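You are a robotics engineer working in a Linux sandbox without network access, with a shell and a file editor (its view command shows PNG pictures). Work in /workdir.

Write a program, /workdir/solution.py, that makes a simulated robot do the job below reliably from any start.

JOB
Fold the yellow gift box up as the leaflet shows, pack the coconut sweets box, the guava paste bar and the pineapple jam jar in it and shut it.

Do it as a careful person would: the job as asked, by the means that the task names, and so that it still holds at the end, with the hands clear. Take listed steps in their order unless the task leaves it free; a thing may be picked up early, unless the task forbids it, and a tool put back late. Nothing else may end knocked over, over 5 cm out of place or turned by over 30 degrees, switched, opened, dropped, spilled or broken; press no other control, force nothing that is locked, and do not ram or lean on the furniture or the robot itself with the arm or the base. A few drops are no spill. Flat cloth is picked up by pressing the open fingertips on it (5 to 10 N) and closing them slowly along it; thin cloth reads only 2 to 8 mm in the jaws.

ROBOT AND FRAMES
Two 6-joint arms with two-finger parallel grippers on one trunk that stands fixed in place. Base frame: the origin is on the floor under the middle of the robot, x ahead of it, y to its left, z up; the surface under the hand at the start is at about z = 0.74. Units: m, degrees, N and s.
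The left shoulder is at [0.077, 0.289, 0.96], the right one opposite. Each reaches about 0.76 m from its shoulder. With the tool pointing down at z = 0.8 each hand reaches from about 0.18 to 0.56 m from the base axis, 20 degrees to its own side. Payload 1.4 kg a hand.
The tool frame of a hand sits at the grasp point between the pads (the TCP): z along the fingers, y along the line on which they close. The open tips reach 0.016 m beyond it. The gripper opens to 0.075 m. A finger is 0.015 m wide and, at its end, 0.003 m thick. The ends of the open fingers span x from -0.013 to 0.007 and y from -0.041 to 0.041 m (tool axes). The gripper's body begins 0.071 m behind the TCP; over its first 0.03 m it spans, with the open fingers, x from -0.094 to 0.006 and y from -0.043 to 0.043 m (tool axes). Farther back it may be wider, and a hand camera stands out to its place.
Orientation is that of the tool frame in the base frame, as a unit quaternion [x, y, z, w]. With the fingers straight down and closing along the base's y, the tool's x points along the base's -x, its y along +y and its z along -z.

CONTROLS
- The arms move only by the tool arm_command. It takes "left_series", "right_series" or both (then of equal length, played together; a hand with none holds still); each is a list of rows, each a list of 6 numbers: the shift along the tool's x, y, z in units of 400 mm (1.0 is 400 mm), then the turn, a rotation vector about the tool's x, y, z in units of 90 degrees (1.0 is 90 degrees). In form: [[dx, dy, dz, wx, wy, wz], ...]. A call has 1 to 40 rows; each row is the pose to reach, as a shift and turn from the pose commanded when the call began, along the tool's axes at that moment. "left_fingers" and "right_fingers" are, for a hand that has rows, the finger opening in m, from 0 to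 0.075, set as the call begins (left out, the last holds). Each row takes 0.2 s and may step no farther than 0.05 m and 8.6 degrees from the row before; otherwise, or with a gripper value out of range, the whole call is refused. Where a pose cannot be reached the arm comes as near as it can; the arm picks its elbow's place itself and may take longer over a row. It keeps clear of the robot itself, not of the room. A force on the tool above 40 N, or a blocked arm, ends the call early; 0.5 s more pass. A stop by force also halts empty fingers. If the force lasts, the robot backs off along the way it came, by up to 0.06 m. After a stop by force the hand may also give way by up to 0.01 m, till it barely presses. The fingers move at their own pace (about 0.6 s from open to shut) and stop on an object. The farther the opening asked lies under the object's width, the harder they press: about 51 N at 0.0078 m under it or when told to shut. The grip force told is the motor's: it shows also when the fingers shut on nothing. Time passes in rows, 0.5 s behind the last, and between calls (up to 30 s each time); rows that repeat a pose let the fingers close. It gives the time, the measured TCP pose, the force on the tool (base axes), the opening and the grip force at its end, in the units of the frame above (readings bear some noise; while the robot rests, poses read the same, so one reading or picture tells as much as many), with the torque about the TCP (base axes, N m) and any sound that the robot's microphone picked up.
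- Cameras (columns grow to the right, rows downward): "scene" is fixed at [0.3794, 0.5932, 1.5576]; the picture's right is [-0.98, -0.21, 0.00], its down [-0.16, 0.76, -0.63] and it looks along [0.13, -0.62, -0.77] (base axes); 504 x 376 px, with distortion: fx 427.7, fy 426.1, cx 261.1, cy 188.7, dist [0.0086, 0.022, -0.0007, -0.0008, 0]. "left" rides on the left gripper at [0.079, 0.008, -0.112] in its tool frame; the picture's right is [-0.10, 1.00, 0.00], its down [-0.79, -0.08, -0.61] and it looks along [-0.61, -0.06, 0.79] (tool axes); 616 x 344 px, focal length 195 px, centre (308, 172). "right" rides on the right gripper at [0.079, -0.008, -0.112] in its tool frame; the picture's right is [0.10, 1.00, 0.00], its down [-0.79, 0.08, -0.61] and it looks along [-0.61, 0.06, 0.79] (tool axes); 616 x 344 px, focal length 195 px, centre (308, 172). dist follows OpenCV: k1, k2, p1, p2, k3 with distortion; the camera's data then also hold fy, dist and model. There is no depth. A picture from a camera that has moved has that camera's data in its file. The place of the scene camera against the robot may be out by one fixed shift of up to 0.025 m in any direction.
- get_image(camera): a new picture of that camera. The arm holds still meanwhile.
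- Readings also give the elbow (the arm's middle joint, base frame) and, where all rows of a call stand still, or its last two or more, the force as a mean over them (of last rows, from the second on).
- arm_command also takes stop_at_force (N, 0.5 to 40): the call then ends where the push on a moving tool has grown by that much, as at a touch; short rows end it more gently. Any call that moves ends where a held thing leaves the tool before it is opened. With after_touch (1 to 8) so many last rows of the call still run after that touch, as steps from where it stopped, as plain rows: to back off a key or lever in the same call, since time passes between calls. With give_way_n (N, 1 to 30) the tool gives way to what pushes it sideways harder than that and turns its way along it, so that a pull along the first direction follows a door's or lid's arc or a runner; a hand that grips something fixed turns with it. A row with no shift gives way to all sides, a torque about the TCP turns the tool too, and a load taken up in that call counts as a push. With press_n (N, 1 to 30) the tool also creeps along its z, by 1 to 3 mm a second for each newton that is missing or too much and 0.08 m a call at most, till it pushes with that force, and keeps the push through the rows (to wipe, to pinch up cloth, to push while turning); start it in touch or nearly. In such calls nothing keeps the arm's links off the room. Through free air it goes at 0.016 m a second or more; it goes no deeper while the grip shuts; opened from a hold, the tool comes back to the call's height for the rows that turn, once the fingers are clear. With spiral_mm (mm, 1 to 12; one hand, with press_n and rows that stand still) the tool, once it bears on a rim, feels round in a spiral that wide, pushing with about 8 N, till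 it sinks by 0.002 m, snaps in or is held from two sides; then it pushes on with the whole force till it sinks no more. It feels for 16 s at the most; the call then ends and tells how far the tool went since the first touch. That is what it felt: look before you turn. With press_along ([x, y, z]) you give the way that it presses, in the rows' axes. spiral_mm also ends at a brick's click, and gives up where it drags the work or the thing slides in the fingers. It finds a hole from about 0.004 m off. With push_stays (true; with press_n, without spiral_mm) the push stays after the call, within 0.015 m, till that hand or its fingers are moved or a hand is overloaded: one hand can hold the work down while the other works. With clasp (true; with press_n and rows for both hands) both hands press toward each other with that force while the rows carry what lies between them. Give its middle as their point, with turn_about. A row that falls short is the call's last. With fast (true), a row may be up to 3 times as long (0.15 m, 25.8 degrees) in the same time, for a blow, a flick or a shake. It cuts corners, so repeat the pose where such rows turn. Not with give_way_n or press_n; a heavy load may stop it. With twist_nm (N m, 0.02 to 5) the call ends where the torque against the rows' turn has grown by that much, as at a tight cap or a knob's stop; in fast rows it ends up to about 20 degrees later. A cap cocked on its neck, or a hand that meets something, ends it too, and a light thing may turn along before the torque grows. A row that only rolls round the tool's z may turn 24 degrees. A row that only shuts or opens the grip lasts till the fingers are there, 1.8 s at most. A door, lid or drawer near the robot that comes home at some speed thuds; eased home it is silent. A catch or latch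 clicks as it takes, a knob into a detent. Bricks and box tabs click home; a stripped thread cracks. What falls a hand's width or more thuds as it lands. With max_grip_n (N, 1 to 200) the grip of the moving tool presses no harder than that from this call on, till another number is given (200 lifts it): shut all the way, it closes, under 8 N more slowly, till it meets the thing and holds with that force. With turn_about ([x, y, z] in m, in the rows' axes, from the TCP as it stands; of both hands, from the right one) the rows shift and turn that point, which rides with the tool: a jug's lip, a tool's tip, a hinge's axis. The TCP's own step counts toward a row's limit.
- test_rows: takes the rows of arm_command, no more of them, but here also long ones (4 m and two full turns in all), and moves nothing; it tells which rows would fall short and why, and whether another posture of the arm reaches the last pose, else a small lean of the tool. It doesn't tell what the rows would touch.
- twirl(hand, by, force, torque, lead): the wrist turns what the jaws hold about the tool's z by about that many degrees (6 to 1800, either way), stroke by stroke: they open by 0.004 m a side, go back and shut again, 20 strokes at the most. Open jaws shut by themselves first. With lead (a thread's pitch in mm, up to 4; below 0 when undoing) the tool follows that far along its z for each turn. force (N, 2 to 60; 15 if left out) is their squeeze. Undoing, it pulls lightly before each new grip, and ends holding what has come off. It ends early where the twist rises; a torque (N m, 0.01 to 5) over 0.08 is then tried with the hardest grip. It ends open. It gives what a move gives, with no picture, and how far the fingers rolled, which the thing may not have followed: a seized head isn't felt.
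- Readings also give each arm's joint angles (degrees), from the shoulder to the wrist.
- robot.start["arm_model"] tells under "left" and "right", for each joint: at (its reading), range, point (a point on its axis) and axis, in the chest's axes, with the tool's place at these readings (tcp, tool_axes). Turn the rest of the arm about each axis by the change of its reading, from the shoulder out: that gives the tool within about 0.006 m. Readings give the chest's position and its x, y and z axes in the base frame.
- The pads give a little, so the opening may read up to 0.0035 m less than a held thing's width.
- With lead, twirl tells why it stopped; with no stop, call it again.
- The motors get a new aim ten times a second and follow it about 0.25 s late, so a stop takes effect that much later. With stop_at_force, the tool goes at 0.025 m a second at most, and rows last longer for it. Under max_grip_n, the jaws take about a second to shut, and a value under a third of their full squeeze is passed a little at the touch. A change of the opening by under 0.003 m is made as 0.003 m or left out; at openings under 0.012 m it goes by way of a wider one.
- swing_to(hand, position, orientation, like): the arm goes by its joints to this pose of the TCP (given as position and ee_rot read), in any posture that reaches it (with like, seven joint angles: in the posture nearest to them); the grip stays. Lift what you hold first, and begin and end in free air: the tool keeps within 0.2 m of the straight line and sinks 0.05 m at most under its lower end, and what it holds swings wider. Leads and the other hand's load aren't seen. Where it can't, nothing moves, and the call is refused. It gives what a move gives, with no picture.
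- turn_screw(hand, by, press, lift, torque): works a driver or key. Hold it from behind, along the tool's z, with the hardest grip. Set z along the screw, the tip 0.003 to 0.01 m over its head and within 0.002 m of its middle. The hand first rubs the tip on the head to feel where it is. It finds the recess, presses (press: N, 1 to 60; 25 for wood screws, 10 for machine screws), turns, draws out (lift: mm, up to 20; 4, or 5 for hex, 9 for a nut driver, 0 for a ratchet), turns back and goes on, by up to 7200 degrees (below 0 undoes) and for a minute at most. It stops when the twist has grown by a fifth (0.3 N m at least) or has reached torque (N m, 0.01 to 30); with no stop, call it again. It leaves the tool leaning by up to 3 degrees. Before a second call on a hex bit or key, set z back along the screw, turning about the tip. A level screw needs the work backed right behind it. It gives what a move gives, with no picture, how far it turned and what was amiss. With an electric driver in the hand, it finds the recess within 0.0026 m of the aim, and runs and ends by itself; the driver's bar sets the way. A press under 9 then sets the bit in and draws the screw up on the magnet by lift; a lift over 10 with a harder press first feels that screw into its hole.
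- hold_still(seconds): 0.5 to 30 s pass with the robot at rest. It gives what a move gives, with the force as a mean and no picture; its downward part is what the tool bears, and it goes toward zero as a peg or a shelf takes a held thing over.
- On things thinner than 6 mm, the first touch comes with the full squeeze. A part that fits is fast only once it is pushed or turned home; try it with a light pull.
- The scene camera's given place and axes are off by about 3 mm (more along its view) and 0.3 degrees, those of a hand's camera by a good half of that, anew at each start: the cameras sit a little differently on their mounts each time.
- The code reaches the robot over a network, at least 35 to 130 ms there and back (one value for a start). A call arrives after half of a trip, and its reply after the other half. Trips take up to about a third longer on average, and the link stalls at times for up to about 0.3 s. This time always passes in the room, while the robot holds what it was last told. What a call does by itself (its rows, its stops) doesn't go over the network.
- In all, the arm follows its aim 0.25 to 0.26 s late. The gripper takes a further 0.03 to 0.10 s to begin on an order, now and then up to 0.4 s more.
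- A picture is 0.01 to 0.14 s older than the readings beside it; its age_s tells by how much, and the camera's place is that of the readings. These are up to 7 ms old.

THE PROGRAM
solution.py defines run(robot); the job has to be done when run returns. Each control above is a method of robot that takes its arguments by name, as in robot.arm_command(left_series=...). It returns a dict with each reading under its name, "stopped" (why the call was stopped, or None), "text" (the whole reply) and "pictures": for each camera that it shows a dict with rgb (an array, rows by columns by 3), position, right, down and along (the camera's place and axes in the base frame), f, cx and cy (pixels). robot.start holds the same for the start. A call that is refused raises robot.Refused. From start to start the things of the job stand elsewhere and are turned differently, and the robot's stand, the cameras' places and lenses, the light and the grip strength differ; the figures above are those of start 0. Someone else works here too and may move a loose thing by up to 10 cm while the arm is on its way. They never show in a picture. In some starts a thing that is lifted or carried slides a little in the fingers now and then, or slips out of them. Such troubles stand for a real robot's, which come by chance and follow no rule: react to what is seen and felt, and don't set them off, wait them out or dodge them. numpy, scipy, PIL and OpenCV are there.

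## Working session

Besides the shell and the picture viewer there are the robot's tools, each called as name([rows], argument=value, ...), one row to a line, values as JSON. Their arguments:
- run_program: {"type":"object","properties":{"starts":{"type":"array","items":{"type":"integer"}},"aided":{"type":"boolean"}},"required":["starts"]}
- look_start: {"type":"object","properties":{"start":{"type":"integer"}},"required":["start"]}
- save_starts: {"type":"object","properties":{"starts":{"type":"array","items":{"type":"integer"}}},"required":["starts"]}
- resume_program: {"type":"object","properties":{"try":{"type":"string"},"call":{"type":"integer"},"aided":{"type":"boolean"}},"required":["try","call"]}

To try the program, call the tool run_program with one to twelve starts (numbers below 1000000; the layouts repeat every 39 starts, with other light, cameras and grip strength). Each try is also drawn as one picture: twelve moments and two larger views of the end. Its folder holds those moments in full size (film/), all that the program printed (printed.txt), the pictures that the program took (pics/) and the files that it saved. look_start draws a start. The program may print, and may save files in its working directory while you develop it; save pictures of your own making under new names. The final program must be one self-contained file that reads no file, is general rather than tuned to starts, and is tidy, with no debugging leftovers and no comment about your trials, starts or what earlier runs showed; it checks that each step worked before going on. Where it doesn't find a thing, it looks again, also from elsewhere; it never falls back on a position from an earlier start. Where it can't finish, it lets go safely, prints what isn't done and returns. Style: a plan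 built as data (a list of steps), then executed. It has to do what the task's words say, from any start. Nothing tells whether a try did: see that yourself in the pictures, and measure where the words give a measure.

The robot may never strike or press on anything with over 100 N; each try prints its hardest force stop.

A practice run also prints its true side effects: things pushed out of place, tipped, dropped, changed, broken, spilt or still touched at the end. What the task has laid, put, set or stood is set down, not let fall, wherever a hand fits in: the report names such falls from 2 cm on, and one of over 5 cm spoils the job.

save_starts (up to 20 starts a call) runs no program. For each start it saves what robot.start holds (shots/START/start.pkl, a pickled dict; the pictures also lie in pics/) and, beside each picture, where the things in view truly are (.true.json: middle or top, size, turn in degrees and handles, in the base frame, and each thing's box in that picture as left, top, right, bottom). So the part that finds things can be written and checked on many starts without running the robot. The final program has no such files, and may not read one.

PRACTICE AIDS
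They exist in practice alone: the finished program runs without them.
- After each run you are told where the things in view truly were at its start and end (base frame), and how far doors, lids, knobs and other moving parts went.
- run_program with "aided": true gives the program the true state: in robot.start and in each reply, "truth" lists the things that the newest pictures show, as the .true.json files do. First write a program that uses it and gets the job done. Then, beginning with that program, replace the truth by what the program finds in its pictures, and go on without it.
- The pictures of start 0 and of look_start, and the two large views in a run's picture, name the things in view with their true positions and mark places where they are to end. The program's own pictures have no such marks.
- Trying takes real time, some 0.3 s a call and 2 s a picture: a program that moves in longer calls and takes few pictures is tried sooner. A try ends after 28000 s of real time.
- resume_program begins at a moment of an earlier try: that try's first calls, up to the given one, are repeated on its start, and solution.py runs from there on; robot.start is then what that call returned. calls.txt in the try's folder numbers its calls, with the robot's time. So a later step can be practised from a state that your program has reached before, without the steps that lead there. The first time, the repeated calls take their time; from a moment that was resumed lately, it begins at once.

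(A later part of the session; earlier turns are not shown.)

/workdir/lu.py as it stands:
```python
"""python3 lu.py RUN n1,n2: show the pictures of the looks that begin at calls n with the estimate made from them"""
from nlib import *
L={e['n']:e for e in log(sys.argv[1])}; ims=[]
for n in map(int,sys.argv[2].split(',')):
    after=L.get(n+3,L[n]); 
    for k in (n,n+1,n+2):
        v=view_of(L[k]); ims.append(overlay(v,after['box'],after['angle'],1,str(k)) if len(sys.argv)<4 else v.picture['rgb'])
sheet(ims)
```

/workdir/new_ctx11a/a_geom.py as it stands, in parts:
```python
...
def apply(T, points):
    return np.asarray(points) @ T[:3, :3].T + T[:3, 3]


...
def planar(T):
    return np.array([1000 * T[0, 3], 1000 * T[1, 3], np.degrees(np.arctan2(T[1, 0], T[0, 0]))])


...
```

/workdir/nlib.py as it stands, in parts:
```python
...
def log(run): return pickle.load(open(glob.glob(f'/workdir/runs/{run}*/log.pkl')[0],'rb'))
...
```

run_program(starts=[213,214,215,216,217,218,219,220])

```text
start 213: the program ran to its end; ended at 963 s after 624 calls; force stops 0; side effects: none; picture: runs/095_start213/film.png
truly, at the start (base frame, m): yellow gift box middle [0.401, 0.148, 0.741], turned -86.0 degrees; coconut sweets box middle [0.559, -0.246, 0.765], turned -106.0 degrees; yellow gift box inside top [0.405, 0.148, 0.743], turned -86.0 degrees; guava paste bar middle [0.478, -0.218, 0.762], turned -106.0 degrees; pineapple jam jar middle [0.401, -0.191, 0.769], turned -109.0 degrees; yellow gift box front wall middle [0.32, 0.142, 0.741], turned to -0.0 degrees (shut 90.0, open 0.0); sweets board middle [0.478, -0.218, 0.745], turned -109.0 degrees; yellow gift box right front ear middle [0.329, 0.023, 0.741], turned to -0.0 degrees (shut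 90.0, open 0.0); yellow gift box right inner wall middle [0.414, -0.033, 0.741], turned to 0.0 degrees (shut 90.0, open 0.0); yellow gift box right wall top middle [0.412, -0.005, 0.741], turned to 0.0 degrees (shut 90.0, open 0.0); yellow gift box right outer wall middle [0.41, 0.024, 0.741], turned to -0.0 degrees (shut 90.0, open 0.0); yellow gift box left front ear middle [0.313, 0.261, 0.741], turned to -0.0 degrees (shut 90.0, open 0.0); yellow gift box back wall middle [0.483, 0.154, 0.741], turned to -0.0 degrees (shut 90.0, open 0.0); yellow gift box left outer wall middle [0.393, 0.271, 0.741], turned to 0.0 degrees (shut 90.0, open 0.0); yellow gift box right back ear middle [0.49, 0.034, 0.741], turned to 0.0 degrees (shut 90.0, open 0.0); yellow gift box left wall top middle [0.391, 0.3, 0.741], turned to 0.0 degrees (shut 90.0, open 0.0)
truly, at the end (base frame, m): yellow gift box left wall top middle [0.35, 0.192, 0.793], turned to 86.5 degrees (shut 90.0, open 0.0); yellow gift box left outer wall middle [0.348, 0.194, 0.767], turned to 89.5 degrees (shut 90.0, open 0.0); yellow gift box left inner wall middle [0.353, 0.189, 0.768], turned to 92.7 degrees (shut 90.0, open 0.0); sweets board middle [0.478, -0.218, 0.745], turned -109.0 degrees; yellow gift box lid middle [0.416, 0.123, 0.79], turned to 90.9 degrees (shut 90.0, open 0.0); yellow gift box back wall middle [0.456, 0.161, 0.767], turned to 91.4 degrees (shut 90.0, open 0.0); yellow gift box front wall middle [0.375, 0.083, 0.767], turned to 89.0 degrees (shut 90.0, open 0.0); yellow gift box right wall top middle [0.482, 0.054, 0.793], turned to 80.5 degrees (shut 90.0, open 0.0); yellow gift box right outer wall middle [0.484, 0.051, 0.767], turned to 89.5 degrees (shut 90.0, open 0.0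); yellow gift box right inner wall middle [0.479, 0.057, 0.769], turned to 98.6 degrees (shut 90.0, open 0.0)
truly, parts that move: yellow gift box front wall turns from 90 (shut) to 0 (open) degrees: -0 at the start, -0 to 93.5 on the way, 89 at the end; yellow gift box right front ear turns from 90 (shut) to 0 (open) degrees: -0 at the start, -0 to 156.6 on the way, 89.5 at the end; yellow gift box right inner wall turns from 90 (shut) to 0 (open) degrees: 0 at the start, 0 to 109.4 on the way, 98.6 at the end; yellow gift box right wall top turns from 90 (shut) to 0 (open) degrees: 0 at the start, 0 to 99.6 on the way, 80.5 at the end; yellow gift box right outer wall turns from 90 (shut) to 0 (open) degrees: -0 at the start, -0.7 to 90.5 on the way, 89.5 at the end; yellow gift box left front ear turns from 90 (shut) to 0 (open) degrees: -0 at the start, -0 to 157.3 on the way, 89.5 at the end; yellow gift box back wall turns from 90 (shut) to 0 (open) degrees: -0 at the start, -0 to 150.6 on the way, 91.4 at the end; yellow gift box left outer wall turns from 90 (shut) to 0 (open) degrees: 0 at the start, 0 to 90.7 on the way, 89.5 at the end
END 624 962.2 lid est 101.2

start 214: the program ran to its end; ended at 987 s after 643 calls; force stops 1, the hardest at 40 N; side effects: none; picture: runs/095_start214/film.png
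truly, at the start (base frame, m): yellow gift box middle [0.417, 0.146, 0.741], turned -101.0 degrees; coconut sweets box middle [0.605, -0.256, 0.765], turned -109.0 degrees; yellow gift box inside top [0.421, 0.145, 0.743], turned -101.0 degrees; guava paste bar middle [0.526, -0.224, 0.762], turned -109.0 degrees; pineapple jam jar middle [0.45, -0.193, 0.769], turned -112.0 degrees; yellow gift box front wall middle [0.337, 0.162, 0.741], turned to 0.0 degrees (shut 90.0, open 0.0); yellow gift box right front ear middle [0.315, 0.045, 0.741], turned to -0.0 degrees (shut 90.0, open 0.0); yellow gift box right outer wall middle [0.393, 0.025, 0.741], turned to -0.0 degrees (shut 90.0, open 0.0); yellow gift box right wall top middle [0.387, -0.004, 0.741], turned to 0.0 degrees (shut 90.0, open 0.0); yellow gift box right inner wall middle [0.381, -0.032, 0.741], turned to 0.0 degrees (shut 90.0, open 0.0); yellow gift box left front ear middle [0.362, 0.279, 0.741], turned to -0.0 degrees (shut 90.0, open 0.0); yellow gift box back wall middle [0.498, 0.13, 0.741], turned to -0.0 degrees (shut 90.0, open 0.0); yellow gift box right back ear middle [0.473, 0.013, 0.741], turned to 0.0 degrees (shut 90.0, open 0.0); yellow gift box left outer wall middle [0.442, 0.268, 0.741], turned to -0.0 degrees (shut 90.0, open 0.0); yellow gift box left wall top middle [0.448, 0.296, 0.741], turned to 0.0 degrees (shut 90.0, open 0.0); sweets board middle [0.526, -0.224, 0.745], turned -112.0 degrees
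truly, at the end (base frame, m): yellow gift box left wall top middle [0.341, 0.198, 0.793], turned to 81.9 degrees (shut 90.0, open 0.0); yellow gift box left outer wall middle [0.338, 0.2, 0.767], turned to 89.5 degrees (shut 90.0, open 0.0); yellow gift box left inner wall middle [0.343, 0.195, 0.768], turned to 97.2 degrees (shut 90.0, open 0.0); sweets board middle [0.526, -0.224, 0.745], turned -112.0 degrees; yellow gift box lid middle [0.408, 0.131, 0.79], turned to 91.1 degrees (shut 90.0, open 0.0); yellow gift box front wall middle [0.368, 0.091, 0.767], turned to 89.2 degrees (shut 90.0, open 0.0); yellow gift box right wall top middle [0.475, 0.063, 0.793], turned to 82.2 degrees (shut 90.0, open 0.0); yellow gift box right outer wall middle [0.477, 0.061, 0.767], turned to 89.5 degrees (shut 90.0, open 0.0); yellow gift box right inner wall middle [0.472, 0.066, 0.768], turned to 96.9 degrees (shut 90.0, open 0.0)
truly, parts that move: yellow gift box front wall turns from 90 (shut) to 0 (open) degrees: 0 at the start, 0 to 96.6 on the way, 89.2 at the end; yellow gift box right front ear turns from 90 (shut) to 0 (open) degrees: -0 at the start, -0 to 158.3 on the way, 89.5 at the end; yellow gift box right outer wall turns from 90 (shut) to 0 (open) degrees: -0 at the start, -0.4 to 90.5 on the way, 89.5 at the end; yellow gift box right wall top turns from 90 (shut) to 0 (open) degrees: 0 at the start, 0 to 98.8 on the way, 82.2 at the end; yellow gift box right inner wall turns from 90 (shut) to 0 (open) degrees: 0 at the start, 0 to 110.1 on the way, 96.9 at the end; yellow gift box left front ear turns from 90 (shut) to 0 (open) degrees: -0 at the start, -0 to 157.6 on the way, 89.5 at the end; yellow gift box back wall turns from 90 (shut) to 0 (open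) degrees: -0 at the start, -0 to 148.1 on the way, 91.3 at the end; yellow gift box right back ear turns from 90 (shut) to 0 (open) degrees: 0 at the start, -27.9 to 155.4 on the way, 89.5 at the end
start the front wall's crease: the move was stopped: stopped in row 9 (right hand): the force on the tool passed its limit at 40 N (the readings are from after the stop); the commanded pose is now the measured one
1 FAIL n69 t113  
END 643 986.4 lid est 105.8

start 215: the program ran to its end; ended at 993 s after 663 calls; force stops 0; side effects: none; picture: runs/095_start215/film.png
truly, at the start (base frame, m): yellow gift box middle [0.426, 0.13, 0.741], turned -88.0 degrees; coconut sweets box middle [0.584, -0.19, 0.765], turned -61.0 degrees; yellow gift box inside top [0.43, 0.13, 0.743], turned -88.0 degrees; guava paste bar middle [0.508, -0.228, 0.762], turned -61.0 degrees; pineapple jam jar middle [0.434, -0.264, 0.769], turned -64.0 degrees; sweets board middle [0.508, -0.228, 0.745], turned -64.0 degrees; yellow gift box front wall middle [0.344, 0.127, 0.741], turned to 0.0 degrees (shut 90.0, open 0.0); yellow gift box right front ear middle [0.35, 0.007, 0.741], turned to -0.0 degrees (shut 90.0, open 0.0); yellow gift box right inner wall middle [0.433, -0.051, 0.741], turned to 0.0 degrees (shut 90.0, open 0.0); yellow gift box right wall top middle [0.432, -0.023, 0.741], turned to 0.0 degrees (shut 90.0, open 0.0); yellow gift box left front ear middle [0.34, 0.246, 0.741], turned to -0.0 degrees (shut 90.0, open 0.0); yellow gift box right outer wall middle [0.431, 0.006, 0.741], turned to -0.0 degrees (shut 90.0, open 0.0); yellow gift box left outer wall middle [0.421, 0.254, 0.741], turned to -0.0 degrees (shut 90.0, open 0.0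); yellow gift box right back ear middle [0.511, 0.014, 0.741], turned to 0.0 degrees (shut 90.0, open 0.0); yellow gift box back wall middle [0.508, 0.134, 0.741], turned to -0.0 degrees (shut 90.0, open 0.0); yellow gift box left wall top middle [0.419, 0.283, 0.741], turned to 0.0 degrees (shut 90.0, open 0.0)
truly, at the end (base frame, m): yellow gift box left wall top middle [0.348, 0.199, 0.793], turned to 80.4 degrees (shut 90.0, open 0.0); yellow gift box left outer wall middle [0.346, 0.201, 0.767], turned to 89.5 degrees (shut 90.0, open 0.0); yellow gift box left inner wall middle [0.351, 0.196, 0.769], turned to 98.7 degrees (shut 90.0, open 0.0); sweets board middle [0.508, -0.228, 0.745], turned -64.0 degrees; yellow gift box lid middle [0.416, 0.132, 0.79], turned to 91.0 degrees (shut 90.0, open 0.0); yellow gift box back wall middle [0.455, 0.171, 0.767], turned to 91.4 degrees (shut 90.0, open 0.0); yellow gift box front wall middle [0.375, 0.091, 0.767], turned to 89.1 degrees (shut 90.0, open 0.0); yellow gift box right wall top middle [0.483, 0.064, 0.793], turned to 82.7 degrees (shut 90.0, open 0.0); yellow gift box right outer wall middle [0.485, 0.062, 0.767], turned to 89.5 degrees (shut 90.0, open 0.0); yellow gift box right inner wall middle [0.48, 0.067, 0.768], turned to 96.5 degrees (shut 90.0, open 0.0)
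truly, parts that move: yellow gift box front wall turns from 90 (shut) to 0 (open) degrees: 0 at the start, 0 to 94.3 on the way, 89.1 at the end; yellow gift box right front ear turns from 90 (shut) to 0 (open) degrees: -0 at the start, -0 to 156.5 on the way, 89.5 at the end; yellow gift box right inner wall turns from 90 (shut) to 0 (open) degrees: 0 at the start, 0 to 111.4 on the way, 96.5 at the end; yellow gift box right wall top turns from 90 (shut) to 0 (open) degrees: 0 at the start, 0 to 99 on the way, 82.7 at the end; yellow gift box left front ear turns from 90 (shut) to 0 (open) degrees: -0 at the start, -0 to 160.8 on the way, 89.5 at the end; yellow gift box right outer wall turns from 90 (shut) to 0 (open) degrees: -0 at the start, -0.5 to 90.5 on the way, 89.5 at the end; yellow gift box left outer wall turns from 90 (shut) to 0 (open) degrees: -0 at the start, -0 to 90.5 on the way, 89.5 at the end; yellow gift box right back ear turns from 90 (shut) to 0 (open) degrees: 0 at the start, -31.6 to 155.7 on the way, 89.5 at the end
lock the left wall: the left arm can't reach [0.55 0.36 0.86]
10 FAIL n306 t463  
fold the right wing in: the right wing crease stands at only 78 degrees
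END 663 992.7 lid est 100.2

start 216: the program ran to its end; ended at 1060 s after 691 calls; force stops 0; side effects: none; picture: runs/095_start216/film.png
truly, at the start (base frame, m): yellow gift box middle [0.421, 0.146, 0.741], turned -74.0 degrees; coconut sweets box middle [0.571, -0.232, 0.765], turned -89.0 degrees; yellow gift box inside top [0.425, 0.147, 0.743], turned -74.0 degrees; guava paste bar middle [0.486, -0.229, 0.762], turned -89.0 degrees; pineapple jam jar middle [0.404, -0.226, 0.769], turned -92.0 degrees; yellow gift box front wall middle [0.343, 0.123, 0.741], turned to 0.0 degrees (shut 90.0, open 0.0); yellow gift box right front ear middle [0.377, 0.009, 0.741], turned to -0.0 degrees (shut 90.0, open 0.0); yellow gift box left front ear middle [0.31, 0.238, 0.741], turned to -0.0 degrees (shut 90.0, open 0.0); yellow gift box right outer wall middle [0.456, 0.027, 0.741], turned to -0.0 degrees (shut 90.0, open 0.0); yellow gift box left outer wall middle [0.386, 0.265, 0.741], turned to -0.0 degrees (shut 90.0, open 0.0); yellow gift box right wall top middle [0.464, 0.0, 0.741], turned to 0.0 degrees (shut 90.0, open 0.0); yellow gift box left wall top middle [0.378, 0.293, 0.741], turned to 0.0 degrees (shut 90.0, open 0.0); yellow gift box right inner wall middle [0.472, -0.028, 0.741], turned to 0.0 degrees (shut 90.0, open 0.0); sweets board middle [0.486, -0.229, 0.745], turned -92.0 degrees; yellow gift box back wall middle [0.5, 0.169, 0.741], turned to -0.0 degrees (shut 90.0, open 0.0); yellow gift box left inner wall middle [0.37, 0.32, 0.741], turned to 0.0 degrees (shut 90.0, open 0.0)
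truly, at the end (base frame, m): yellow gift box left wall top middle [0.35, 0.195, 0.793], turned to 82.0 degrees (shut 90.0, open 0.0); yellow gift box left outer wall middle [0.348, 0.198, 0.767], turned to 89.5 degrees (shut 90.0, open 0.0); yellow gift box left inner wall middle [0.352, 0.193, 0.768], turned to 97.1 degrees (shut 90.0, open 0.0); sweets board middle [0.486, -0.229, 0.745], turned -92.0 degrees; yellow gift box lid middle [0.416, 0.127, 0.79], turned to 91.0 degrees (shut 90.0, open 0.0); yellow gift box back wall middle [0.456, 0.165, 0.767], turned to 91.3 degrees (shut 90.0, open 0.0); yellow gift box front wall middle [0.375, 0.087, 0.767], turned to 89.2 degrees (shut 90.0, open 0.0); yellow gift box right wall top middle [0.482, 0.058, 0.793], turned to 81.7 degrees (shut 90.0, open 0.0); yellow gift box right outer wall middle [0.484, 0.056, 0.767], turned to 89.5 degrees (shut 90.0, open 0.0); yellow gift box right inner wall middle [0.479, 0.061, 0.768], turned to 97.4 degrees (shut 90.0, open 0.0)
truly, parts that move: yellow gift box front wall turns from 90 (shut) to 0 (open) degrees: 0 at the start, 0 to 95.3 on the way, 89.2 at the end; yellow gift box right front ear turns from 90 (shut) to 0 (open) degrees: -0 at the start, -0 to 156.7 on the way, 89.5 at the end; yellow gift box left front ear turns from 90 (shut) to 0 (open) degrees: -0 at the start, -0 to 159.7 on the way, 89.5 at the end; yellow gift box right outer wall turns from 90 (shut) to 0 (open) degrees: -0 at the start, -0.7 to 90.5 on the way, 89.5 at the end; yellow gift box left outer wall turns from 90 (shut) to 0 (open) degrees: -0 at the start, -0 to 90.5 on the way, 89.5 at the end; yellow gift box right wall top turns from 90 (shut) to 0 (open) degrees: 0 at the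 start, 0 to 98.5 on the way, 81.7 at the end; yellow gift box left wall top turns from 90 (shut) to 0 (open) degrees: 0 at the start, 0 to 99 on the way, 82 at the end; yellow gift box right inner wall turns from 90 (shut) to 0 (open) degrees: 0 at the start, 0 to 104.6 on the way, 97.4 at the end
lock the left wall: the wall sprang back
10 FAIL n337 t523  
END 691 1059.8 lid est 100.5

start 217: the program ran to its end; ended at 1040 s after 686 calls; force stops 0; side effects: none; picture: runs/095_start217/film.png
truly, at the start (base frame, m): yellow gift box middle [0.48, 0.163, 0.741], turned -60.0 degrees; coconut sweets box middle [0.601, -0.206, 0.765], turned -74.0 degrees; yellow gift box inside top [0.484, 0.165, 0.743], turned -60.0 degrees; guava paste bar middle [0.518, -0.225, 0.762], turned -74.0 degrees; pineapple jam jar middle [0.438, -0.244, 0.769], turned -77.0 degrees; yellow gift box front wall middle [0.409, 0.122, 0.741], turned to 0.0 degrees (shut 90.0, open 0.0); yellow gift box left front ear middle [0.351, 0.227, 0.741], turned to -0.0 degrees (shut 90.0, open 0.0); yellow gift box left outer wall middle [0.419, 0.27, 0.741], turned to -0.0 degrees (shut 90.0, open 0.0); yellow gift box left wall top middle [0.405, 0.296, 0.741], turned to 0.0 degrees (shut 90.0, open 0.0); yellow gift box right front ear middle [0.47, 0.019, 0.741], turned to -0.0 degrees (shut 90.0, open 0.0); yellow gift box left inner wall middle [0.391, 0.32, 0.741], turned to 0.0 degrees (shut 90.0, open 0.0); yellow gift box right outer wall middle [0.542, 0.055, 0.741], turned to -0.0 degrees (shut 90.0, open 0.0); yellow gift box back wall middle [0.552, 0.203, 0.741], turned to -0.0 degrees (shut 90.0, open 0.0); yellow gift box left back ear middle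 [0.491, 0.307, 0.741], turned to 0.0 degrees (shut 90.0, open 0.0); sweets board middle [0.518, -0.225, 0.745], turned -77.0 degrees; yellow gift box right wall top middle [0.556, 0.03, 0.741], turned to 0.0 degrees (shut 90.0, open 0.0)
truly, at the end (base frame, m): yellow gift box left wall top middle [0.346, 0.196, 0.793], turned to 80.8 degrees (shut 90.0, open 0.0); yellow gift box left outer wall middle [0.343, 0.198, 0.767], turned to 89.5 degrees (shut 90.0, open 0.0); yellow gift box left inner wall middle [0.348, 0.193, 0.769], turned to 98.3 degrees (shut 90.0, open 0.0); sweets board middle [0.518, -0.225, 0.745], turned -77.0 degrees; yellow gift box lid middle [0.414, 0.129, 0.79], turned to 90.9 degrees (shut 90.0, open 0.0); yellow gift box back wall middle [0.453, 0.169, 0.767], turned to 91.4 degrees (shut 90.0, open 0.0); yellow gift box tuck flap middle [0.376, 0.091, 0.766], turned to 90.1 degrees (shut 90.0, open 0.0); yellow gift box front wall middle [0.374, 0.089, 0.767], turned to 89.2 degrees (shut 90.0, open 0.0); yellow gift box right wall top middle [0.482, 0.063, 0.793], turned to 80.3 degrees (shut 90.0, open 0.0); yellow gift box right outer wall middle [0.484, 0.06, 0.767], turned to 89.5 degrees (shut 90.0, open 0.0); yellow gift box right inner wall middle [0.479, 0.065, 0.769], turned to 98.7 degrees (shut 90.0, open 0.0)
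truly, parts that move: yellow gift box front wall turns from 90 (shut) to 0 (open) degrees: 0 at the start, 0 to 96.1 on the way, 89.2 at the end; yellow gift box left front ear turns from 90 (shut) to 0 (open) degrees: -0 at the start, -0 to 164.3 on the way, 89.5 at the end; yellow gift box left outer wall turns from 90 (shut) to 0 (open) degrees: -0 at the start, -0 to 90.6 on the way, 89.5 at the end; yellow gift box left wall top turns from 90 (shut) to 0 (open) degrees: 0 at the start, 0 to 98.8 on the way, 80.8 at the end; yellow gift box right front ear turns from 90 (shut) to 0 (open) degrees: -0 at the start, -0 to 156.8 on the way, 89.5 at the end; yellow gift box left inner wall turns from 90 (shut) to 0 (open) degrees: 0 at the start, 0 to 110.6 on the way, 98.3 at the end; yellow gift box right outer wall turns from 90 (shut) to 0 (open) degrees: -0 at the start, -0.7 to 90.5 on the way, 89.5 at the end; yellow gift box back wall turns from 90 (shut) to 0 (open) degrees: -0 at the start, -0.3 to 145.9 on the way, 91.4 at the end
raise the left wall: the left outer crease stands at only 19 degrees
lock the left wall: the left arm can't reach [0.55 0.37 0.86]
10 FAIL n322 t494  
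fold the right wing in: the right wing crease stands at only 78 degrees
END 686 1039.4 lid est 101.7

start 218: the program ran to its end; ended at 951 s after 599 calls; force stops 0; side effects: none; picture: runs/095_start218/film.png
truly, at the start (base frame, m): yellow gift box middle [0.411, 0.146, 0.741], turned -108.0 degrees; coconut sweets box middle [0.587, -0.215, 0.765], turned -93.0 degrees; yellow gift box inside top [0.415, 0.145, 0.743], turned -108.0 degrees; guava paste bar middle [0.503, -0.207, 0.762], turned -93.0 degrees; pineapple jam jar middle [0.421, -0.199, 0.769], turned -96.0 degrees; yellow gift box front wall middle [0.333, 0.171, 0.741], turned to 0.0 degrees (shut 90.0, open 0.0); yellow gift box right front ear middle [0.298, 0.057, 0.741], turned to -0.0 degrees (shut 90.0, open 0.0); yellow gift box right outer wall middle [0.373, 0.028, 0.741], turned to -0.0 degrees (shut 90.0, open 0.0); sweets board middle [0.503, -0.207, 0.745], turned -96.0 degrees; yellow gift box right wall top middle [0.365, 0.001, 0.741], turned to 0.0 degrees (shut 90.0, open 0.0); yellow gift box right inner wall middle [0.356, -0.026, 0.741], turned to 0.0 degrees (shut 90.0, open 0.0); yellow gift box left front ear middle [0.37, 0.285, 0.741], turned to -0.0 degrees (shut 90.0, open 0.0); yellow gift box back wall middle [0.489, 0.121, 0.741], turned to -0.0 degrees (shut 90.0, open 0.0); yellow gift box right back ear middle [0.452, 0.008, 0.741], turned to 0.0 degrees (shut 90.0, open 0.0); yellow gift box left outer wall middle [0.448, 0.264, 0.741], turned to -0.0 degrees (shut 90.0, open 0.0); yellow gift box left wall top middle [0.457, 0.292, 0.741], turned to 0.0 degrees (shut 90.0, open 0.0)
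truly, at the end (base frame, m): yellow gift box left wall top middle [0.348, 0.194, 0.793], turned to 82.4 degrees (shut 90.0, open 0.0); yellow gift box left outer wall middle [0.345, 0.197, 0.767], turned to 89.5 degrees (shut 90.0, open 0.0); yellow gift box left inner wall middle [0.35, 0.191, 0.768], turned to 96.7 degrees (shut 90.0, open 0.0); yellow gift box left lid wing middle [0.353, 0.188, 0.772], turned to 88.8 degrees (shut 90.0, open 0.0); sweets board middle [0.503, -0.207, 0.745], turned -96.0 degrees; yellow gift box lid middle [0.415, 0.127, 0.79], turned to 90.9 degrees (shut 90.0, open 0.0); yellow gift box back wall middle [0.454, 0.166, 0.767], turned to 91.4 degrees (shut 90.0, open 0.0); yellow gift box front wall middle [0.374, 0.086, 0.767], turned to 89.1 degrees (shut 90.0, open 0.0); yellow gift box right wall top middle [0.482, 0.059, 0.793], turned to 80.7 degrees (shut 90.0, open 0.0); yellow gift box right outer wall middle [0.484, 0.056, 0.767], turned to 89.5 degrees (shut 90.0, open 0.0); yellow gift box right lid wing middle [0.474, 0.065, 0.772], turned to 94.8 degrees (shut 90.0, open 0.0); yellow gift box right inner wall middle [0.479, 0.061, 0.769], turned to 98.4 degrees (shut 90.0, open 0.0)
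truly, parts that move: yellow gift box front wall turns from 90 (shut) to 0 (open) degrees: 0 at the start, 0 to 96.7 on the way, 89.1 at the end; yellow gift box right front ear turns from 90 (shut) to 0 (open) degrees: -0 at the start, -0 to 155.5 on the way, 89.5 at the end; yellow gift box right outer wall turns from 90 (shut) to 0 (open) degrees: -0 at the start, -0.5 to 90.5 on the way, 89.5 at the end; yellow gift box right wall top turns from 90 (shut) to 0 (open) degrees: 0 at the start, 0 to 99.4 on the way, 80.7 at the end; yellow gift box right inner wall turns from 90 (shut) to 0 (open) degrees: 0 at the start, 0 to 100.3 on the way, 98.4 at the end; yellow gift box left front ear turns from 90 (shut) to 0 (open) degrees: -0 at the start, -0 to 157.7 on the way, 89.5 at the end; yellow gift box back wall turns from 90 (shut) to 0 (open) degrees: -0 at the start, -0 to 149.3 on the way, 91.4 at the end; yellow gift box right back ear turns from 90 (shut) to 0 (open) degrees: 0 at the start, -33.3 to 155.9 on the way, 89.5 at the end
END 599 950.2 lid est 101.4

start 219: the program ran to its end; ended at 975 s after 631 calls; force stops 0; side effects: none; picture: runs/095_start219/film.png
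truly, at the start (base frame, m): yellow gift box middle [0.474, 0.082, 0.741], turned -70.0 degrees; coconut sweets box middle [0.565, -0.184, 0.765], turned -64.0 degrees; yellow gift box inside top [0.477, 0.083, 0.743], turned -70.0 degrees; guava paste bar middle [0.487, -0.218, 0.762], turned -64.0 degrees; pineapple jam jar middle [0.412, -0.25, 0.769], turned -67.0 degrees; yellow gift box left front ear middle [0.358, 0.167, 0.741], turned to -0.0 degrees (shut 90.0, open 0.0); yellow gift box front wall middle [0.397, 0.054, 0.741], turned to 0.0 degrees (shut 90.0, open 0.0); yellow gift box left outer wall middle [0.432, 0.199, 0.741], turned to -0.0 degrees (shut 90.0, open 0.0); yellow gift box left wall top middle [0.422, 0.226, 0.741], turned to 0.0 degrees (shut 90.0, open 0.0); yellow gift box left inner wall middle [0.413, 0.252, 0.741], turned to 0.0 degrees (shut 90.0, open 0.0); yellow gift box right front ear middle [0.438, -0.058, 0.741], turned to -0.0 degrees (shut 90.0, open 0.0); yellow gift box left back ear middle [0.51, 0.221, 0.741], turned to 0.0 degrees (shut 90.0, open 0.0); yellow gift box back wall middle [0.551, 0.109, 0.741], turned to -0.0 degrees (shut 90.0, open 0.0); yellow gift box right outer wall middle [0.515, -0.035, 0.741], turned to -0.0 degrees (shut 90.0, open 0.0); sweets board middle [0.487, -0.218, 0.745], turned -67.0 degrees; yellow gift box right wall top middle [0.525, -0.062, 0.741], turned to 0.0 degrees (shut 90.0, open 0.0)
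truly, at the end (base frame, m): yellow gift box left wall top middle [0.352, 0.186, 0.793], turned to 81.5 degrees (shut 90.0, open 0.0); yellow gift box left outer wall middle [0.35, 0.188, 0.767], turned to 89.5 degrees (shut 90.0, open 0.0); yellow gift box left inner wall middle [0.355, 0.183, 0.768], turned to 97.6 degrees (shut 90.0, open 0.0); yellow gift box left lid wing middle [0.357, 0.179, 0.772], turned to 89.5 degrees (shut 90.0, open 0.0); sweets board middle [0.487, -0.218, 0.745], turned -67.0 degrees; yellow gift box lid middle [0.418, 0.117, 0.79], turned to 91.0 degrees (shut 90.0, open 0.0); yellow gift box back wall middle [0.458, 0.156, 0.767], turned to 91.4 degrees (shut 90.0, open 0.0); yellow gift box front wall middle [0.377, 0.078, 0.767], turned to 89.1 degrees (shut 90.0, open 0.0); yellow gift box right wall top middle [0.484, 0.048, 0.793], turned to 81.1 degrees (shut 90.0, open 0.0); yellow gift box right outer wall middle [0.486, 0.046, 0.767], turned to 89.5 degrees (shut 90.0, open 0.0); yellow gift box right inner wall middle [0.481, 0.051, 0.769], turned to 98.0 degrees (shut 90.0, open 0.0)
truly, parts that move: yellow gift box left front ear turns from 90 (shut) to 0 (open) degrees: -0 at the start, -0 to 157.7 on the way, 89.5 at the end; yellow gift box front wall turns from 90 (shut) to 0 (open) degrees: 0 at the start, 0 to 95.4 on the way, 89.1 at the end; yellow gift box left outer wall turns from 90 (shut) to 0 (open) degrees: -0 at the start, -0 to 90.5 on the way, 89.5 at the end; yellow gift box left wall top turns from 90 (shut) to 0 (open) degrees: 0 at the start, 0 to 99.2 on the way, 81.5 at the end; yellow gift box left inner wall turns from 90 (shut) to 0 (open) degrees: 0 at the start, 0 to 108.3 on the way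, 97.6 at the end; yellow gift box right front ear turns from 90 (shut) to 0 (open) degrees: -0 at the start, -0 to 154.1 on the way, 89.5 at the end; yellow gift box left back ear turns from 90 (shut) to 0 (open) degrees: 0 at the start, -28.4 to 146.5 on the way, 89.5 at the end; yellow gift box back wall turns from 90 (shut) to 0 (open) degrees: -0 at the start, -0.1 to 148.2 on the way, 91.4 at the end
pack the pineapple jam jar: the pineapple jam jar is no longer in its place
15 FAIL n457 t698  
END 631 975.0 lid est 102.0

start 220: the program ran to its end; ended at 948 s after 628 calls; force stops 0; side effects: none; picture: runs/095_start220/film.png
truly, at the start (base frame, m): yellow gift box middle [0.465, 0.149, 0.741], turned -78.0 degrees; coconut sweets box middle [0.609, -0.231, 0.765], turned -102.0 degrees; yellow gift box inside top [0.468, 0.15, 0.743], turned -78.0 degrees; guava paste bar middle [0.527, -0.209, 0.762], turned -102.0 degrees; pineapple jam jar middle [0.448, -0.188, 0.769], turned -105.0 degrees; yellow gift box front wall middle [0.385, 0.132, 0.741], turned to 0.0 degrees (shut 90.0, open 0.0); yellow gift box left front ear middle [0.36, 0.249, 0.741], turned to -0.0 degrees (shut 90.0, open 0.0); yellow gift box left outer wall middle [0.438, 0.27, 0.741], turned to -0.0 degrees (shut 90.0, open 0.0); yellow gift box left wall top middle [0.432, 0.298, 0.741], turned to 0.0 degrees (shut 90.0, open 0.0); yellow gift box right front ear middle [0.411, 0.015, 0.741], turned to -0.0 degrees (shut 90.0, open 0.0); yellow gift box left inner wall middle [0.426, 0.326, 0.741], turned to 0.0 degrees (shut 90.0, open 0.0); yellow gift box back wall middle [0.545, 0.166, 0.741], turned to -0.0 degrees (shut 90.0, open 0.0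); yellow gift box right outer wall middle [0.491, 0.028, 0.741], turned to -0.0 degrees (shut 90.0, open 0.0); yellow gift box left back ear middle [0.518, 0.283, 0.741], turned to 0.0 degrees (shut 90.0, open 0.0); yellow gift box right wall top middle [0.497, -0.001, 0.741], turned to 0.0 degrees (shut 90.0, open 0.0); yellow gift box right back ear middle [0.569, 0.049, 0.741], turned to 0.0 degrees (shut 90.0, open 0.0)
truly, at the end (base frame, m): yellow gift box left wall top middle [0.347, 0.196, 0.793], turned to 81.4 degrees (shut 90.0, open 0.0); yellow gift box left outer wall middle [0.344, 0.198, 0.767], turned to 89.5 degrees (shut 90.0, open 0.0); yellow gift box left inner wall middle [0.349, 0.193, 0.768], turned to 97.7 degrees (shut 90.0, open 0.0); sweets board middle [0.527, -0.209, 0.745], turned -105.0 degrees; yellow gift box lid middle [0.414, 0.129, 0.79], turned to 90.9 degrees (shut 90.0, open 0.0); yellow gift box tuck flap middle [0.376, 0.09, 0.766], turned to 88.7 degrees (shut 90.0, open 0.0); yellow gift box front wall middle [0.373, 0.088, 0.767], turned to 89.1 degrees (shut 90.0, open 0.0); yellow gift box right wall top middle [0.481, 0.061, 0.793], turned to 83.2 degrees (shut 90.0, open 0.0); yellow gift box right outer wall middle [0.483, 0.059, 0.767], turned to 89.5 degrees (shut 90.0, open 0.0); yellow gift box right lid wing middle [0.474, 0.067, 0.772], turned to 92.5 degrees (shut 90.0, open 0.0); yellow gift box right inner wall middle [0.478, 0.064, 0.768], turned to 96.0 degrees (shut 90.0, open 0.0)
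truly, parts that move: yellow gift box front wall turns from 90 (shut) to 0 (open) degrees: 0 at the start, 0 to 95.1 on the way, 89.1 at the end; yellow gift box left front ear turns from 90 (shut) to 0 (open) degrees: -0 at the start, -0 to 160.4 on the way, 89.5 at the end; yellow gift box left outer wall turns from 90 (shut) to 0 (open) degrees: -0 at the start, -0 to 90.5 on the way, 89.5 at the end; yellow gift box left wall top turns from 90 (shut) to 0 (open) degrees: 0 at the start, 0 to 98.2 on the way, 81.4 at the end; yellow gift box right front ear turns from 90 (shut) to 0 (open) degrees: -0 at the start, -0 to 156.4 on the way, 89.5 at the end; yellow gift box left inner wall turns from 90 (shut) to 0 (open) degrees: 0 at the start, 0 to 108.5 on the way, 97.7 at the end; yellow gift box back wall turns from 90 (shut) to 0 (open) degrees: -0 at the start, -0 to 147.9 on the way, 91.4 at the end; yellow gift box right outer wall turns from 90 (shut) to 0 (open) degrees: -0 at the start, -0.6 to 90.5 on the way, 89.5 at the end
END 628 947.3 lid est 88.1
```

View /workdir/runs/095_start216/film.png

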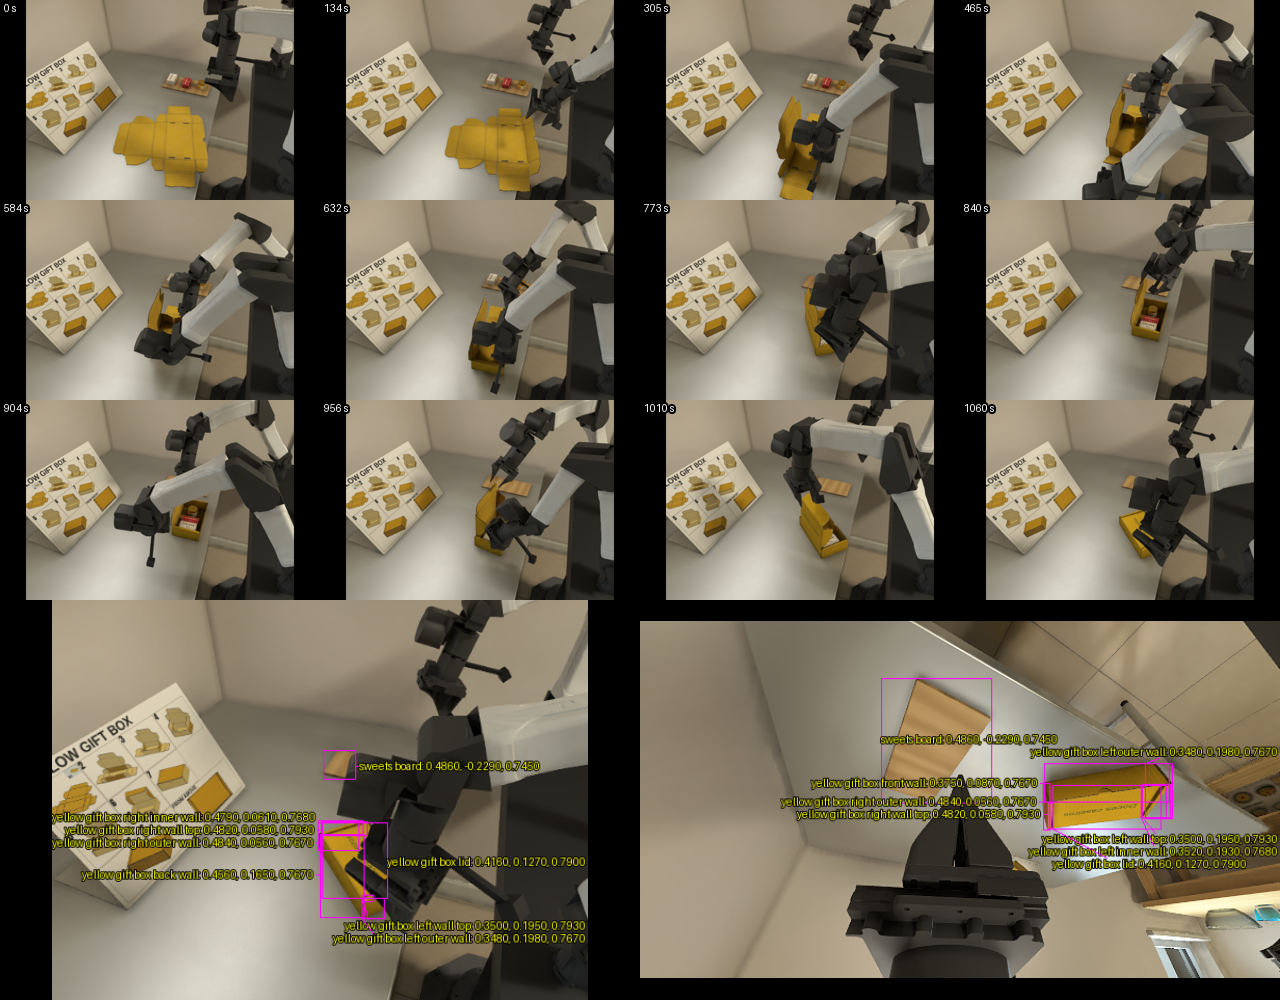

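```bash
cd /workdir; cat ul.py; for s in 214 215 216 217; do echo == $s; cat runs/095_start$s/detail.txt | grep -v " ok "; done; python3 ul.py 095_start214 50 69 right
```

```text
"""unaided trace: python3 ul.py RUN lo hi hand"""
from nlib import *
L=log(sys.argv[1]); lo,hi=map(int,sys.argv[2:4]); h=sys.argv[4]
for e in L:
    if lo<=e['n']<=hi:
        w='%s:%d'%e['where'][-1] if e['where'] else ''
        if e['name']=='get_image':
            if e['kw']['camera']=='left': print(e['n'],w,'look; box',planar(e['box']).round(),angles_text(e['angle'],['lid','tuck','left wing','right wing']))
            continue
        rig=rig_of(e); a=rig.arm[h]; a.read(e['r']); B=inv(e['box']); p=apply(B@a.pose(),TIP)*1000; g=apply(B@a.goal,TIP)*1000
        print(e['n'],e['name'][:5],w,'tip',p.round().astype(int),'goal',g.round().astype(int),'w%.1f/%s f%.0f'%(a.width,'%.0f'%(1000*e['kw'][h+'_fingers']) if h+'_fingers' in e['kw'] else '-',e['r'][h+'_grip_force']),(e['r']['stopped'] or '')[11:60])
== 214
  ! 62 stopped in row 9 (right hand): the force on the to [('start_front', 971)]
1 FAIL n69 t113  
  ! 388 stopped in row 1 (right hand): the held thing left [('lock_side', 1204)]
== 215
10 FAIL n306 t463  
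  ! 402 stopped in row 1 (right hand): the held thing left [('lock_side', 1204)]
== 216
10 FAIL n337 t523  
  ! 435 stopped in row 3 (right hand): the held thing left [('lock_side', 1203)]
   search 464 coco 0.54 None
   search 466 coco 0.06 None
   search 468 coco 0.07 None
   search 470 coco 0.26 None
== 217
10 FAIL n322 t494  
50 arm_c start_front:958 tip [  -9 -392  193] goal [  -9 -391  193] w75.0/- f0 
51 start_front:958 look; box [404. 145. -11.] lid0 tuck0 Lw0 Rw0
54 arm_c start_front:966 tip [   9 -389  193] goal [  10 -388  193] w75.0/- f0 
55 arm_c start_front:967 tip [-90 -46  53] goal [-86 -45  56] w75.0/75 f0 
56 start_front:967 look; box [408. 144. -12.] lid0 tuck0 Lw0 Rw0
59 arm_c start_front:968 tip [-85 -47   2] goal [-84 -45   4] w75.0/- f0 
60 arm_c start_front:969 tip [-83 -45  -7] goal [-84 -45 -12] w75.0/- f0 
61 arm_c start_front:970 tip [-83 -47 -11] goal [-84 -45 -12] w75.0/- f0 
62 arm_c start_front:971 tip [-76 -44  -4] goal [-84 -45 -12] w52.9/0 f4 row 9 (right hand): the force on the tool passed 
63 swing start_front:971 tip [-76 -44  -3] goal [-84 -45 -12] w52.7/- f3 
64 arm_c withdraw:824 tip [-74 -44  -4] goal [-76 -44  -3] w64.6/65 f0 
65 arm_c withdraw:825 tip [-95 -63  67] goal [-95 -63  68] w64.6/- f0 
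66 arm_c withdraw:827 tip [   2 -383  192] goal [   4 -382  190] w64.6/- f0 
67 look:1546 look; box [407. 144. -12.] lid0 tuck0 Lw0 Rw0
```

```bash
cd /workdir && cat > w7.py <<'E'
"""forces in start_front's squeeze"""
from nlib import *
for r in sorted(sum((glob.glob('runs/'+p) for p in sys.argv[1:]),[])):
    try: L=log(r[5:])
    except Exception: continue
    M=pickle.load(open(r+'/marks.pkl','rb')); edge=pickle.loads(M[1][1])['job']['edge'] if 1 in M else 0
    for i,e in enumerate(L):
        if e['step']==1 and e['kw'].get('max_grip_n')==8:
            h='left' if 'left_fingers' in e['kw'] else 'right'; x,y,yaw=planar(e['box'])
            out=edge-1000*apply(e['box'],(-.107,-.045,0))[0]
            print(r[5:].ljust(14),h[0],'edge',edge,'yaw %4.0f out %4.1f'%(yaw,out),' '.join('%4.0f'%norm(k['r'][h+'_wrist_force']) for k in L[i-3:i+6] if h+'_wrist_force' in k['r']),'|',np.round(L[i-1]['r'][h+'_wrist_force']),np.round(e['r'][h+'_wrist_force']),'w%.0f'%(1000*e['r'][h+'_gripper_width']))
E
python3 w7.py '08[6-9]*' '095*'
```

```text
086_start125   l edge 316 yaw   25 out 25.3    1    1   15   11   11   14   15   16   16 | [-1.  0. 15.] [-0.  2. 10.] w53
086_start15    l edge 301 yaw   31 out 25.0    1    3   16    9   10   13   12   14   13 | [-2. -1. 16.] [-0.  0.  9.] w55
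086_start16    r edge 303 yaw   -7 out 25.4    1    4   16   14   15   15   15   15   15 | [-4. -0. 16.] [-1. -1. 14.] w52
086_start17    l edge 307 yaw   16 out 24.5    2    3   15   10   10   13   14   14   14 | [-3.  0. 15.] [-1. -0. 10.] w49
086_start29    l edge 314 yaw   15 out 25.7    1    2   14    9   14   14   14   13   12 | [-2.  2. 14.] [2. 1. 8.] w51
087_start200   l edge 299 yaw   24 out 19.8    1    3   16   10   11   14   12   13   14 | [-4.  1. 16.] [ 0.  0. 10.] w52
087_start201   r edge 305 yaw  -16 out 19.3    1    4   15   16   11   17   16   15   16 | [-1. -1. 15.] [ 0. -2. 16.] w53
087_start202   l edge 305 yaw    5 out 24.1    2    3   14    8   19   17   16   13   14 | [-3.  1. 14.] [1. 1. 8.] w50
087_start203   l edge 317 yaw   24 out 23.1    1    3   15   13   11   16   15   16   14 | [-2.  1. 15.] [-1. -2. 12.] w52
087_start204   l edge 310 yaw    2 out 21.5    1    4    8   10   20   15   15   15   15 | [0. 0. 8.] [-0. -1. 10.] w47
087_start205   l edge 314 yaw    3 out 19.9    2    3   16    9   18   17   14   15   15 | [-3.  1. 16.] [2. 0. 9.] w50
089_start201   r edge 306 yaw  -16 out 19.5    1    3   16   16   13   16   16   16   15 | [-3. -2. 16.] [-1. -2. 16.] w54
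089_start206   l edge 309 yaw   11 out 23.7    1    3   15    9   15   15   14   14   14 | [-2.  2. 15.] [1. 1. 9.] w52
089_start207   r edge 298 yaw  -11 out 25.4    1    4   17   10   12   14   16   14   15 | [-2. -0. 17.] [ 1.  1. 10.] w52
089_start208   l edge 311 yaw   25 out 22.2    1    2    4    9    9   12   14   15   15 | [1. 1. 4.] [-0.  1.  8.] w51
089_start209   l edge 302 yaw   24 out 27.1    1    1   12    9    9   13   14   14   15 | [-1.  1. 12.] [1. 1. 9.] w54
089_start210   l edge 301 yaw   31 out 24.3    1    2   14   11    8   13   14   13   13 | [-1.  2. 14.] [ 1. -1. 11.] w55
089_start211   r edge 303 yaw   -7 out 24.7    1    4   15   16   16   16   15   16   15 | [-2.  1. 15.] [-2. -1. 15.] w52
089_start212   l edge 310 yaw   16 out 23.4    1    3   10    9    8   13   13   13   14 | [ 1. -2. 10.] [0. 1. 9.] w52
095_start213   l edge 307 yaw    4 out 22.8    1    2    6   10   16   14   13   14   14 | [1. 0. 6.] [-0.  1. 10.] w49
095_start214   r edge 312 yaw  -12 out 18.9    1    3   16    4    2    2    3    2 | [-1.  1. 16.] [-2. -0.  3.] w53
095_start214   r edge 312 yaw  -13 out 24.2    1    5   16   16   15   16   16   16   16 | [-3. -3. 16.] [-2. -2. 16.] w54
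095_start215   l edge 306 yaw    1 out 23.2    1    2   18   10   17   15   16   15   15 | [-5.  2. 17.] [-1. -0. 10.] w48
095_start216   l edge 306 yaw   16 out 26.5    1    2    6    8    7   13   14   14   14 | [1. 2. 6.] [0. 0. 8.] w51
095_start217   l edge 307 yaw   29 out 19.2    0    1   15   10   11   13   14   15   14 | [-5. -1. 14.] [-2.  1. 10.] w52
095_start218   r edge 309 yaw  -18 out 21.4    1    3   17   16   12   16   17   14   15 | [-3. -3. 16.] [-3. -2. 15.] w53
095_start219   l edge 307 yaw   20 out 17.8    1    2   13    9    9   14   15   15   13 | [-0. -2. 13.] [ 0. -1.  8.] w53
095_start220   l edge 306 yaw   11 out 21.7    1    4    5    7   16   13   13   14   13 | [2. 1. 5.] [2. 1. 7.] w51
```

```bash
cd /workdir && python3 - <<'E'
from nlib import *
true={213:(401,148),214:(417,146),215:(426,130),216:(421,146),217:(480,163),218:(411,146),219:(474,82),220:(465,149)}
for s,t in true.items():
    M=pickle.load(open(f'runs/095_start{s}/marks.pkl','rb')); J=pickle.loads(M[1][1])['job']; d=planar(J['box'])[:2]-t; print(s,d.round(1),'edge err',J['edge']-305-d[0])
L=log('095_start214')
for e in L:
    if 58<=e['n']<=63: print(e['n'],e['r']['text'][:600]); print()
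E
python3 lu.py 095_start214 56 raw
```

```text
213 [1.3 2.1] edge err 0.6937276621663955
214 [ 7.7 -1.9] edge err -0.6539884681832859
215 [-0.7 -3.2] edge err 1.659757436576001
216 [0.3 0.9] edge err 0.6513443471663436
217 [ 3.  -2.8] edge err -1.0001721110245398
218 [3.1 1.9] edge err 0.9274432914066892
219 [0.9 3.3] edge err 1.0997447777959337
220 [ 1.  -0.8] edge err 0.02787912301965889
58 taken

59 t: 100.6
left_position: [0.2872, 0.347, 0.9546]
left_ee_rot: [0.169, 0.983, -0.001, 0.072]
left_wrist_force: [1.0, 0.1, 0.1]
left_mean force: [1.4, -0.19, 0.51]
left_ft_torque: [0.03, 0.0, 0.05]
left_gripper_width: 0.075
left_grip_force: 0.2
left_joint angles: [-8.5, -7.2, 0.0, 116.3, 63.2, 87.4, -27.8]
left_elbow: [0.0471, 0.298, 1.2219]
right_position: [0.3042, 0.1105, 0.7509]
right_ee_rot: [-0.638, 0.719, -0.011, 0.273]
right_wrist_force: [-0.1, -1.0, 0.0]
right_mean force: [0.19, 0.18, 0.41]
right_ft_torque: [-0.05, 0.02, 0.01]
right_gripper_width: 0.075
right_grip_force: 0.1
right_joint a

60 t: 102.0
left_position: [0.2871, 0.3471, 0.9545]
left_ee_rot: [0.168, 0.983, -0.001, 0.071]
left_wrist_force: [1.7, -0.2, 0.5]
left_ft_torque: [0.03, -0.02, 0.04]
left_gripper_width: 0.075
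left_grip_force: 0.1
left_joint angles: [-8.5, -7.3, 0.0, 116.3, 63.2, 87.4, -27.8]
left_elbow: [0.0471, 0.298, 1.2219]
right_position: [0.3065, 0.1118, 0.7418]
right_ee_rot: [-0.633, 0.721, -0.014, 0.281]
right_wrist_force: [-0.9, 0.1, 2.6]
right_ft_torque: [-0.05, -0.1, 0.01]
right_gripper_width: 0.075
right_grip_force: 0.2
right_joint angles: [65.8, 47.9, 0.0, 99.6, 2.9, 104.4, -20.6]
right_elbow: [0.1481

61 t: 103.5
left_position: [0.287, 0.3471, 0.9545]
left_ee_rot: [0.168, 0.983, -0.001, 0.071]
left_wrist_force: [0.6, 1.1, 0.4]
left_mean force: [1.16, 0.15, 0.31]
left_ft_torque: [0.02, -0.02, -0.02]
left_gripper_width: 0.075
left_grip_force: 0.1
left_joint angles: [-8.5, -7.3, 0.0, 116.3, 63.2, 87.4, -27.8]
left_elbow: [0.0471, 0.298, 1.2219]
right_position: [0.3049, 0.1105, 0.7377]
right_ee_rot: [-0.635, 0.719, -0.018, 0.283]
right_wrist_force: [-1.4, 0.8, 15.7]
right_mean force: [-0.91, -0.31, 14.49]
right_ft_torque: [-0.11, -0.58, 0.0]
right_gripper_width: 0.075
right_grip_force: 0.2
right_j

62 t: 105.9
left_position: [0.2868, 0.347, 0.9544]
left_ee_rot: [0.169, 0.983, -0.001, 0.071]
left_wrist_force: [-0.1, 0.6, -0.3]
left_mean force: [1.1, -0.14, 0.39]
left_ft_torque: [-0.01, -0.01, 0.02]
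left_gripper_width: 0.075
left_grip_force: 0.0
left_joint angles: [-8.4, -7.2, 0.0, 116.3, 63.2, 87.4, -27.7]
left_elbow: [0.0471, 0.298, 1.2219]
right_position: [0.3154, 0.1105, 0.7437]
right_ee_rot: [-0.629, 0.719, -0.037, 0.293]
right_wrist_force: [-1.8, -0.4, 3.3]
right_mean force: [-1.82, -1.82, 15.34]
right_ft_torque: [-0.03, -0.16, 0.04]
right_gripper_width: 0.0529
right_grip_force: 4.4
rig

63 t: 106.7
left_position: [0.2869, 0.347, 0.9544]
left_ee_rot: [0.169, 0.983, -0.001, 0.071]
left_wrist_force: [0.0, -0.4, -0.2]
left_ft_torque: [0.01, 0.02, 0.01]
left_gripper_width: 0.075
left_grip_force: 0.1
left_joint angles: [-8.4, -7.2, 0.0, 116.3, 63.2, 87.4, -27.7]
left_elbow: [0.0471, 0.298, 1.2219]
right_position: [0.3155, 0.1109, 0.7447]
right_ee_rot: [-0.629, 0.718, -0.039, 0.295]
right_wrist_force: [-0.7, -0.1, 2.3]
right_ft_torque: [-0.06, -0.12, 0.03]
right_gripper_width: 0.0527
right_grip_force: 3.3
right_joint angles: [65.9, 48.3, 0.0, 99.0, 2.5, 107.6, -21.3]
right_elbow: [0.14
```

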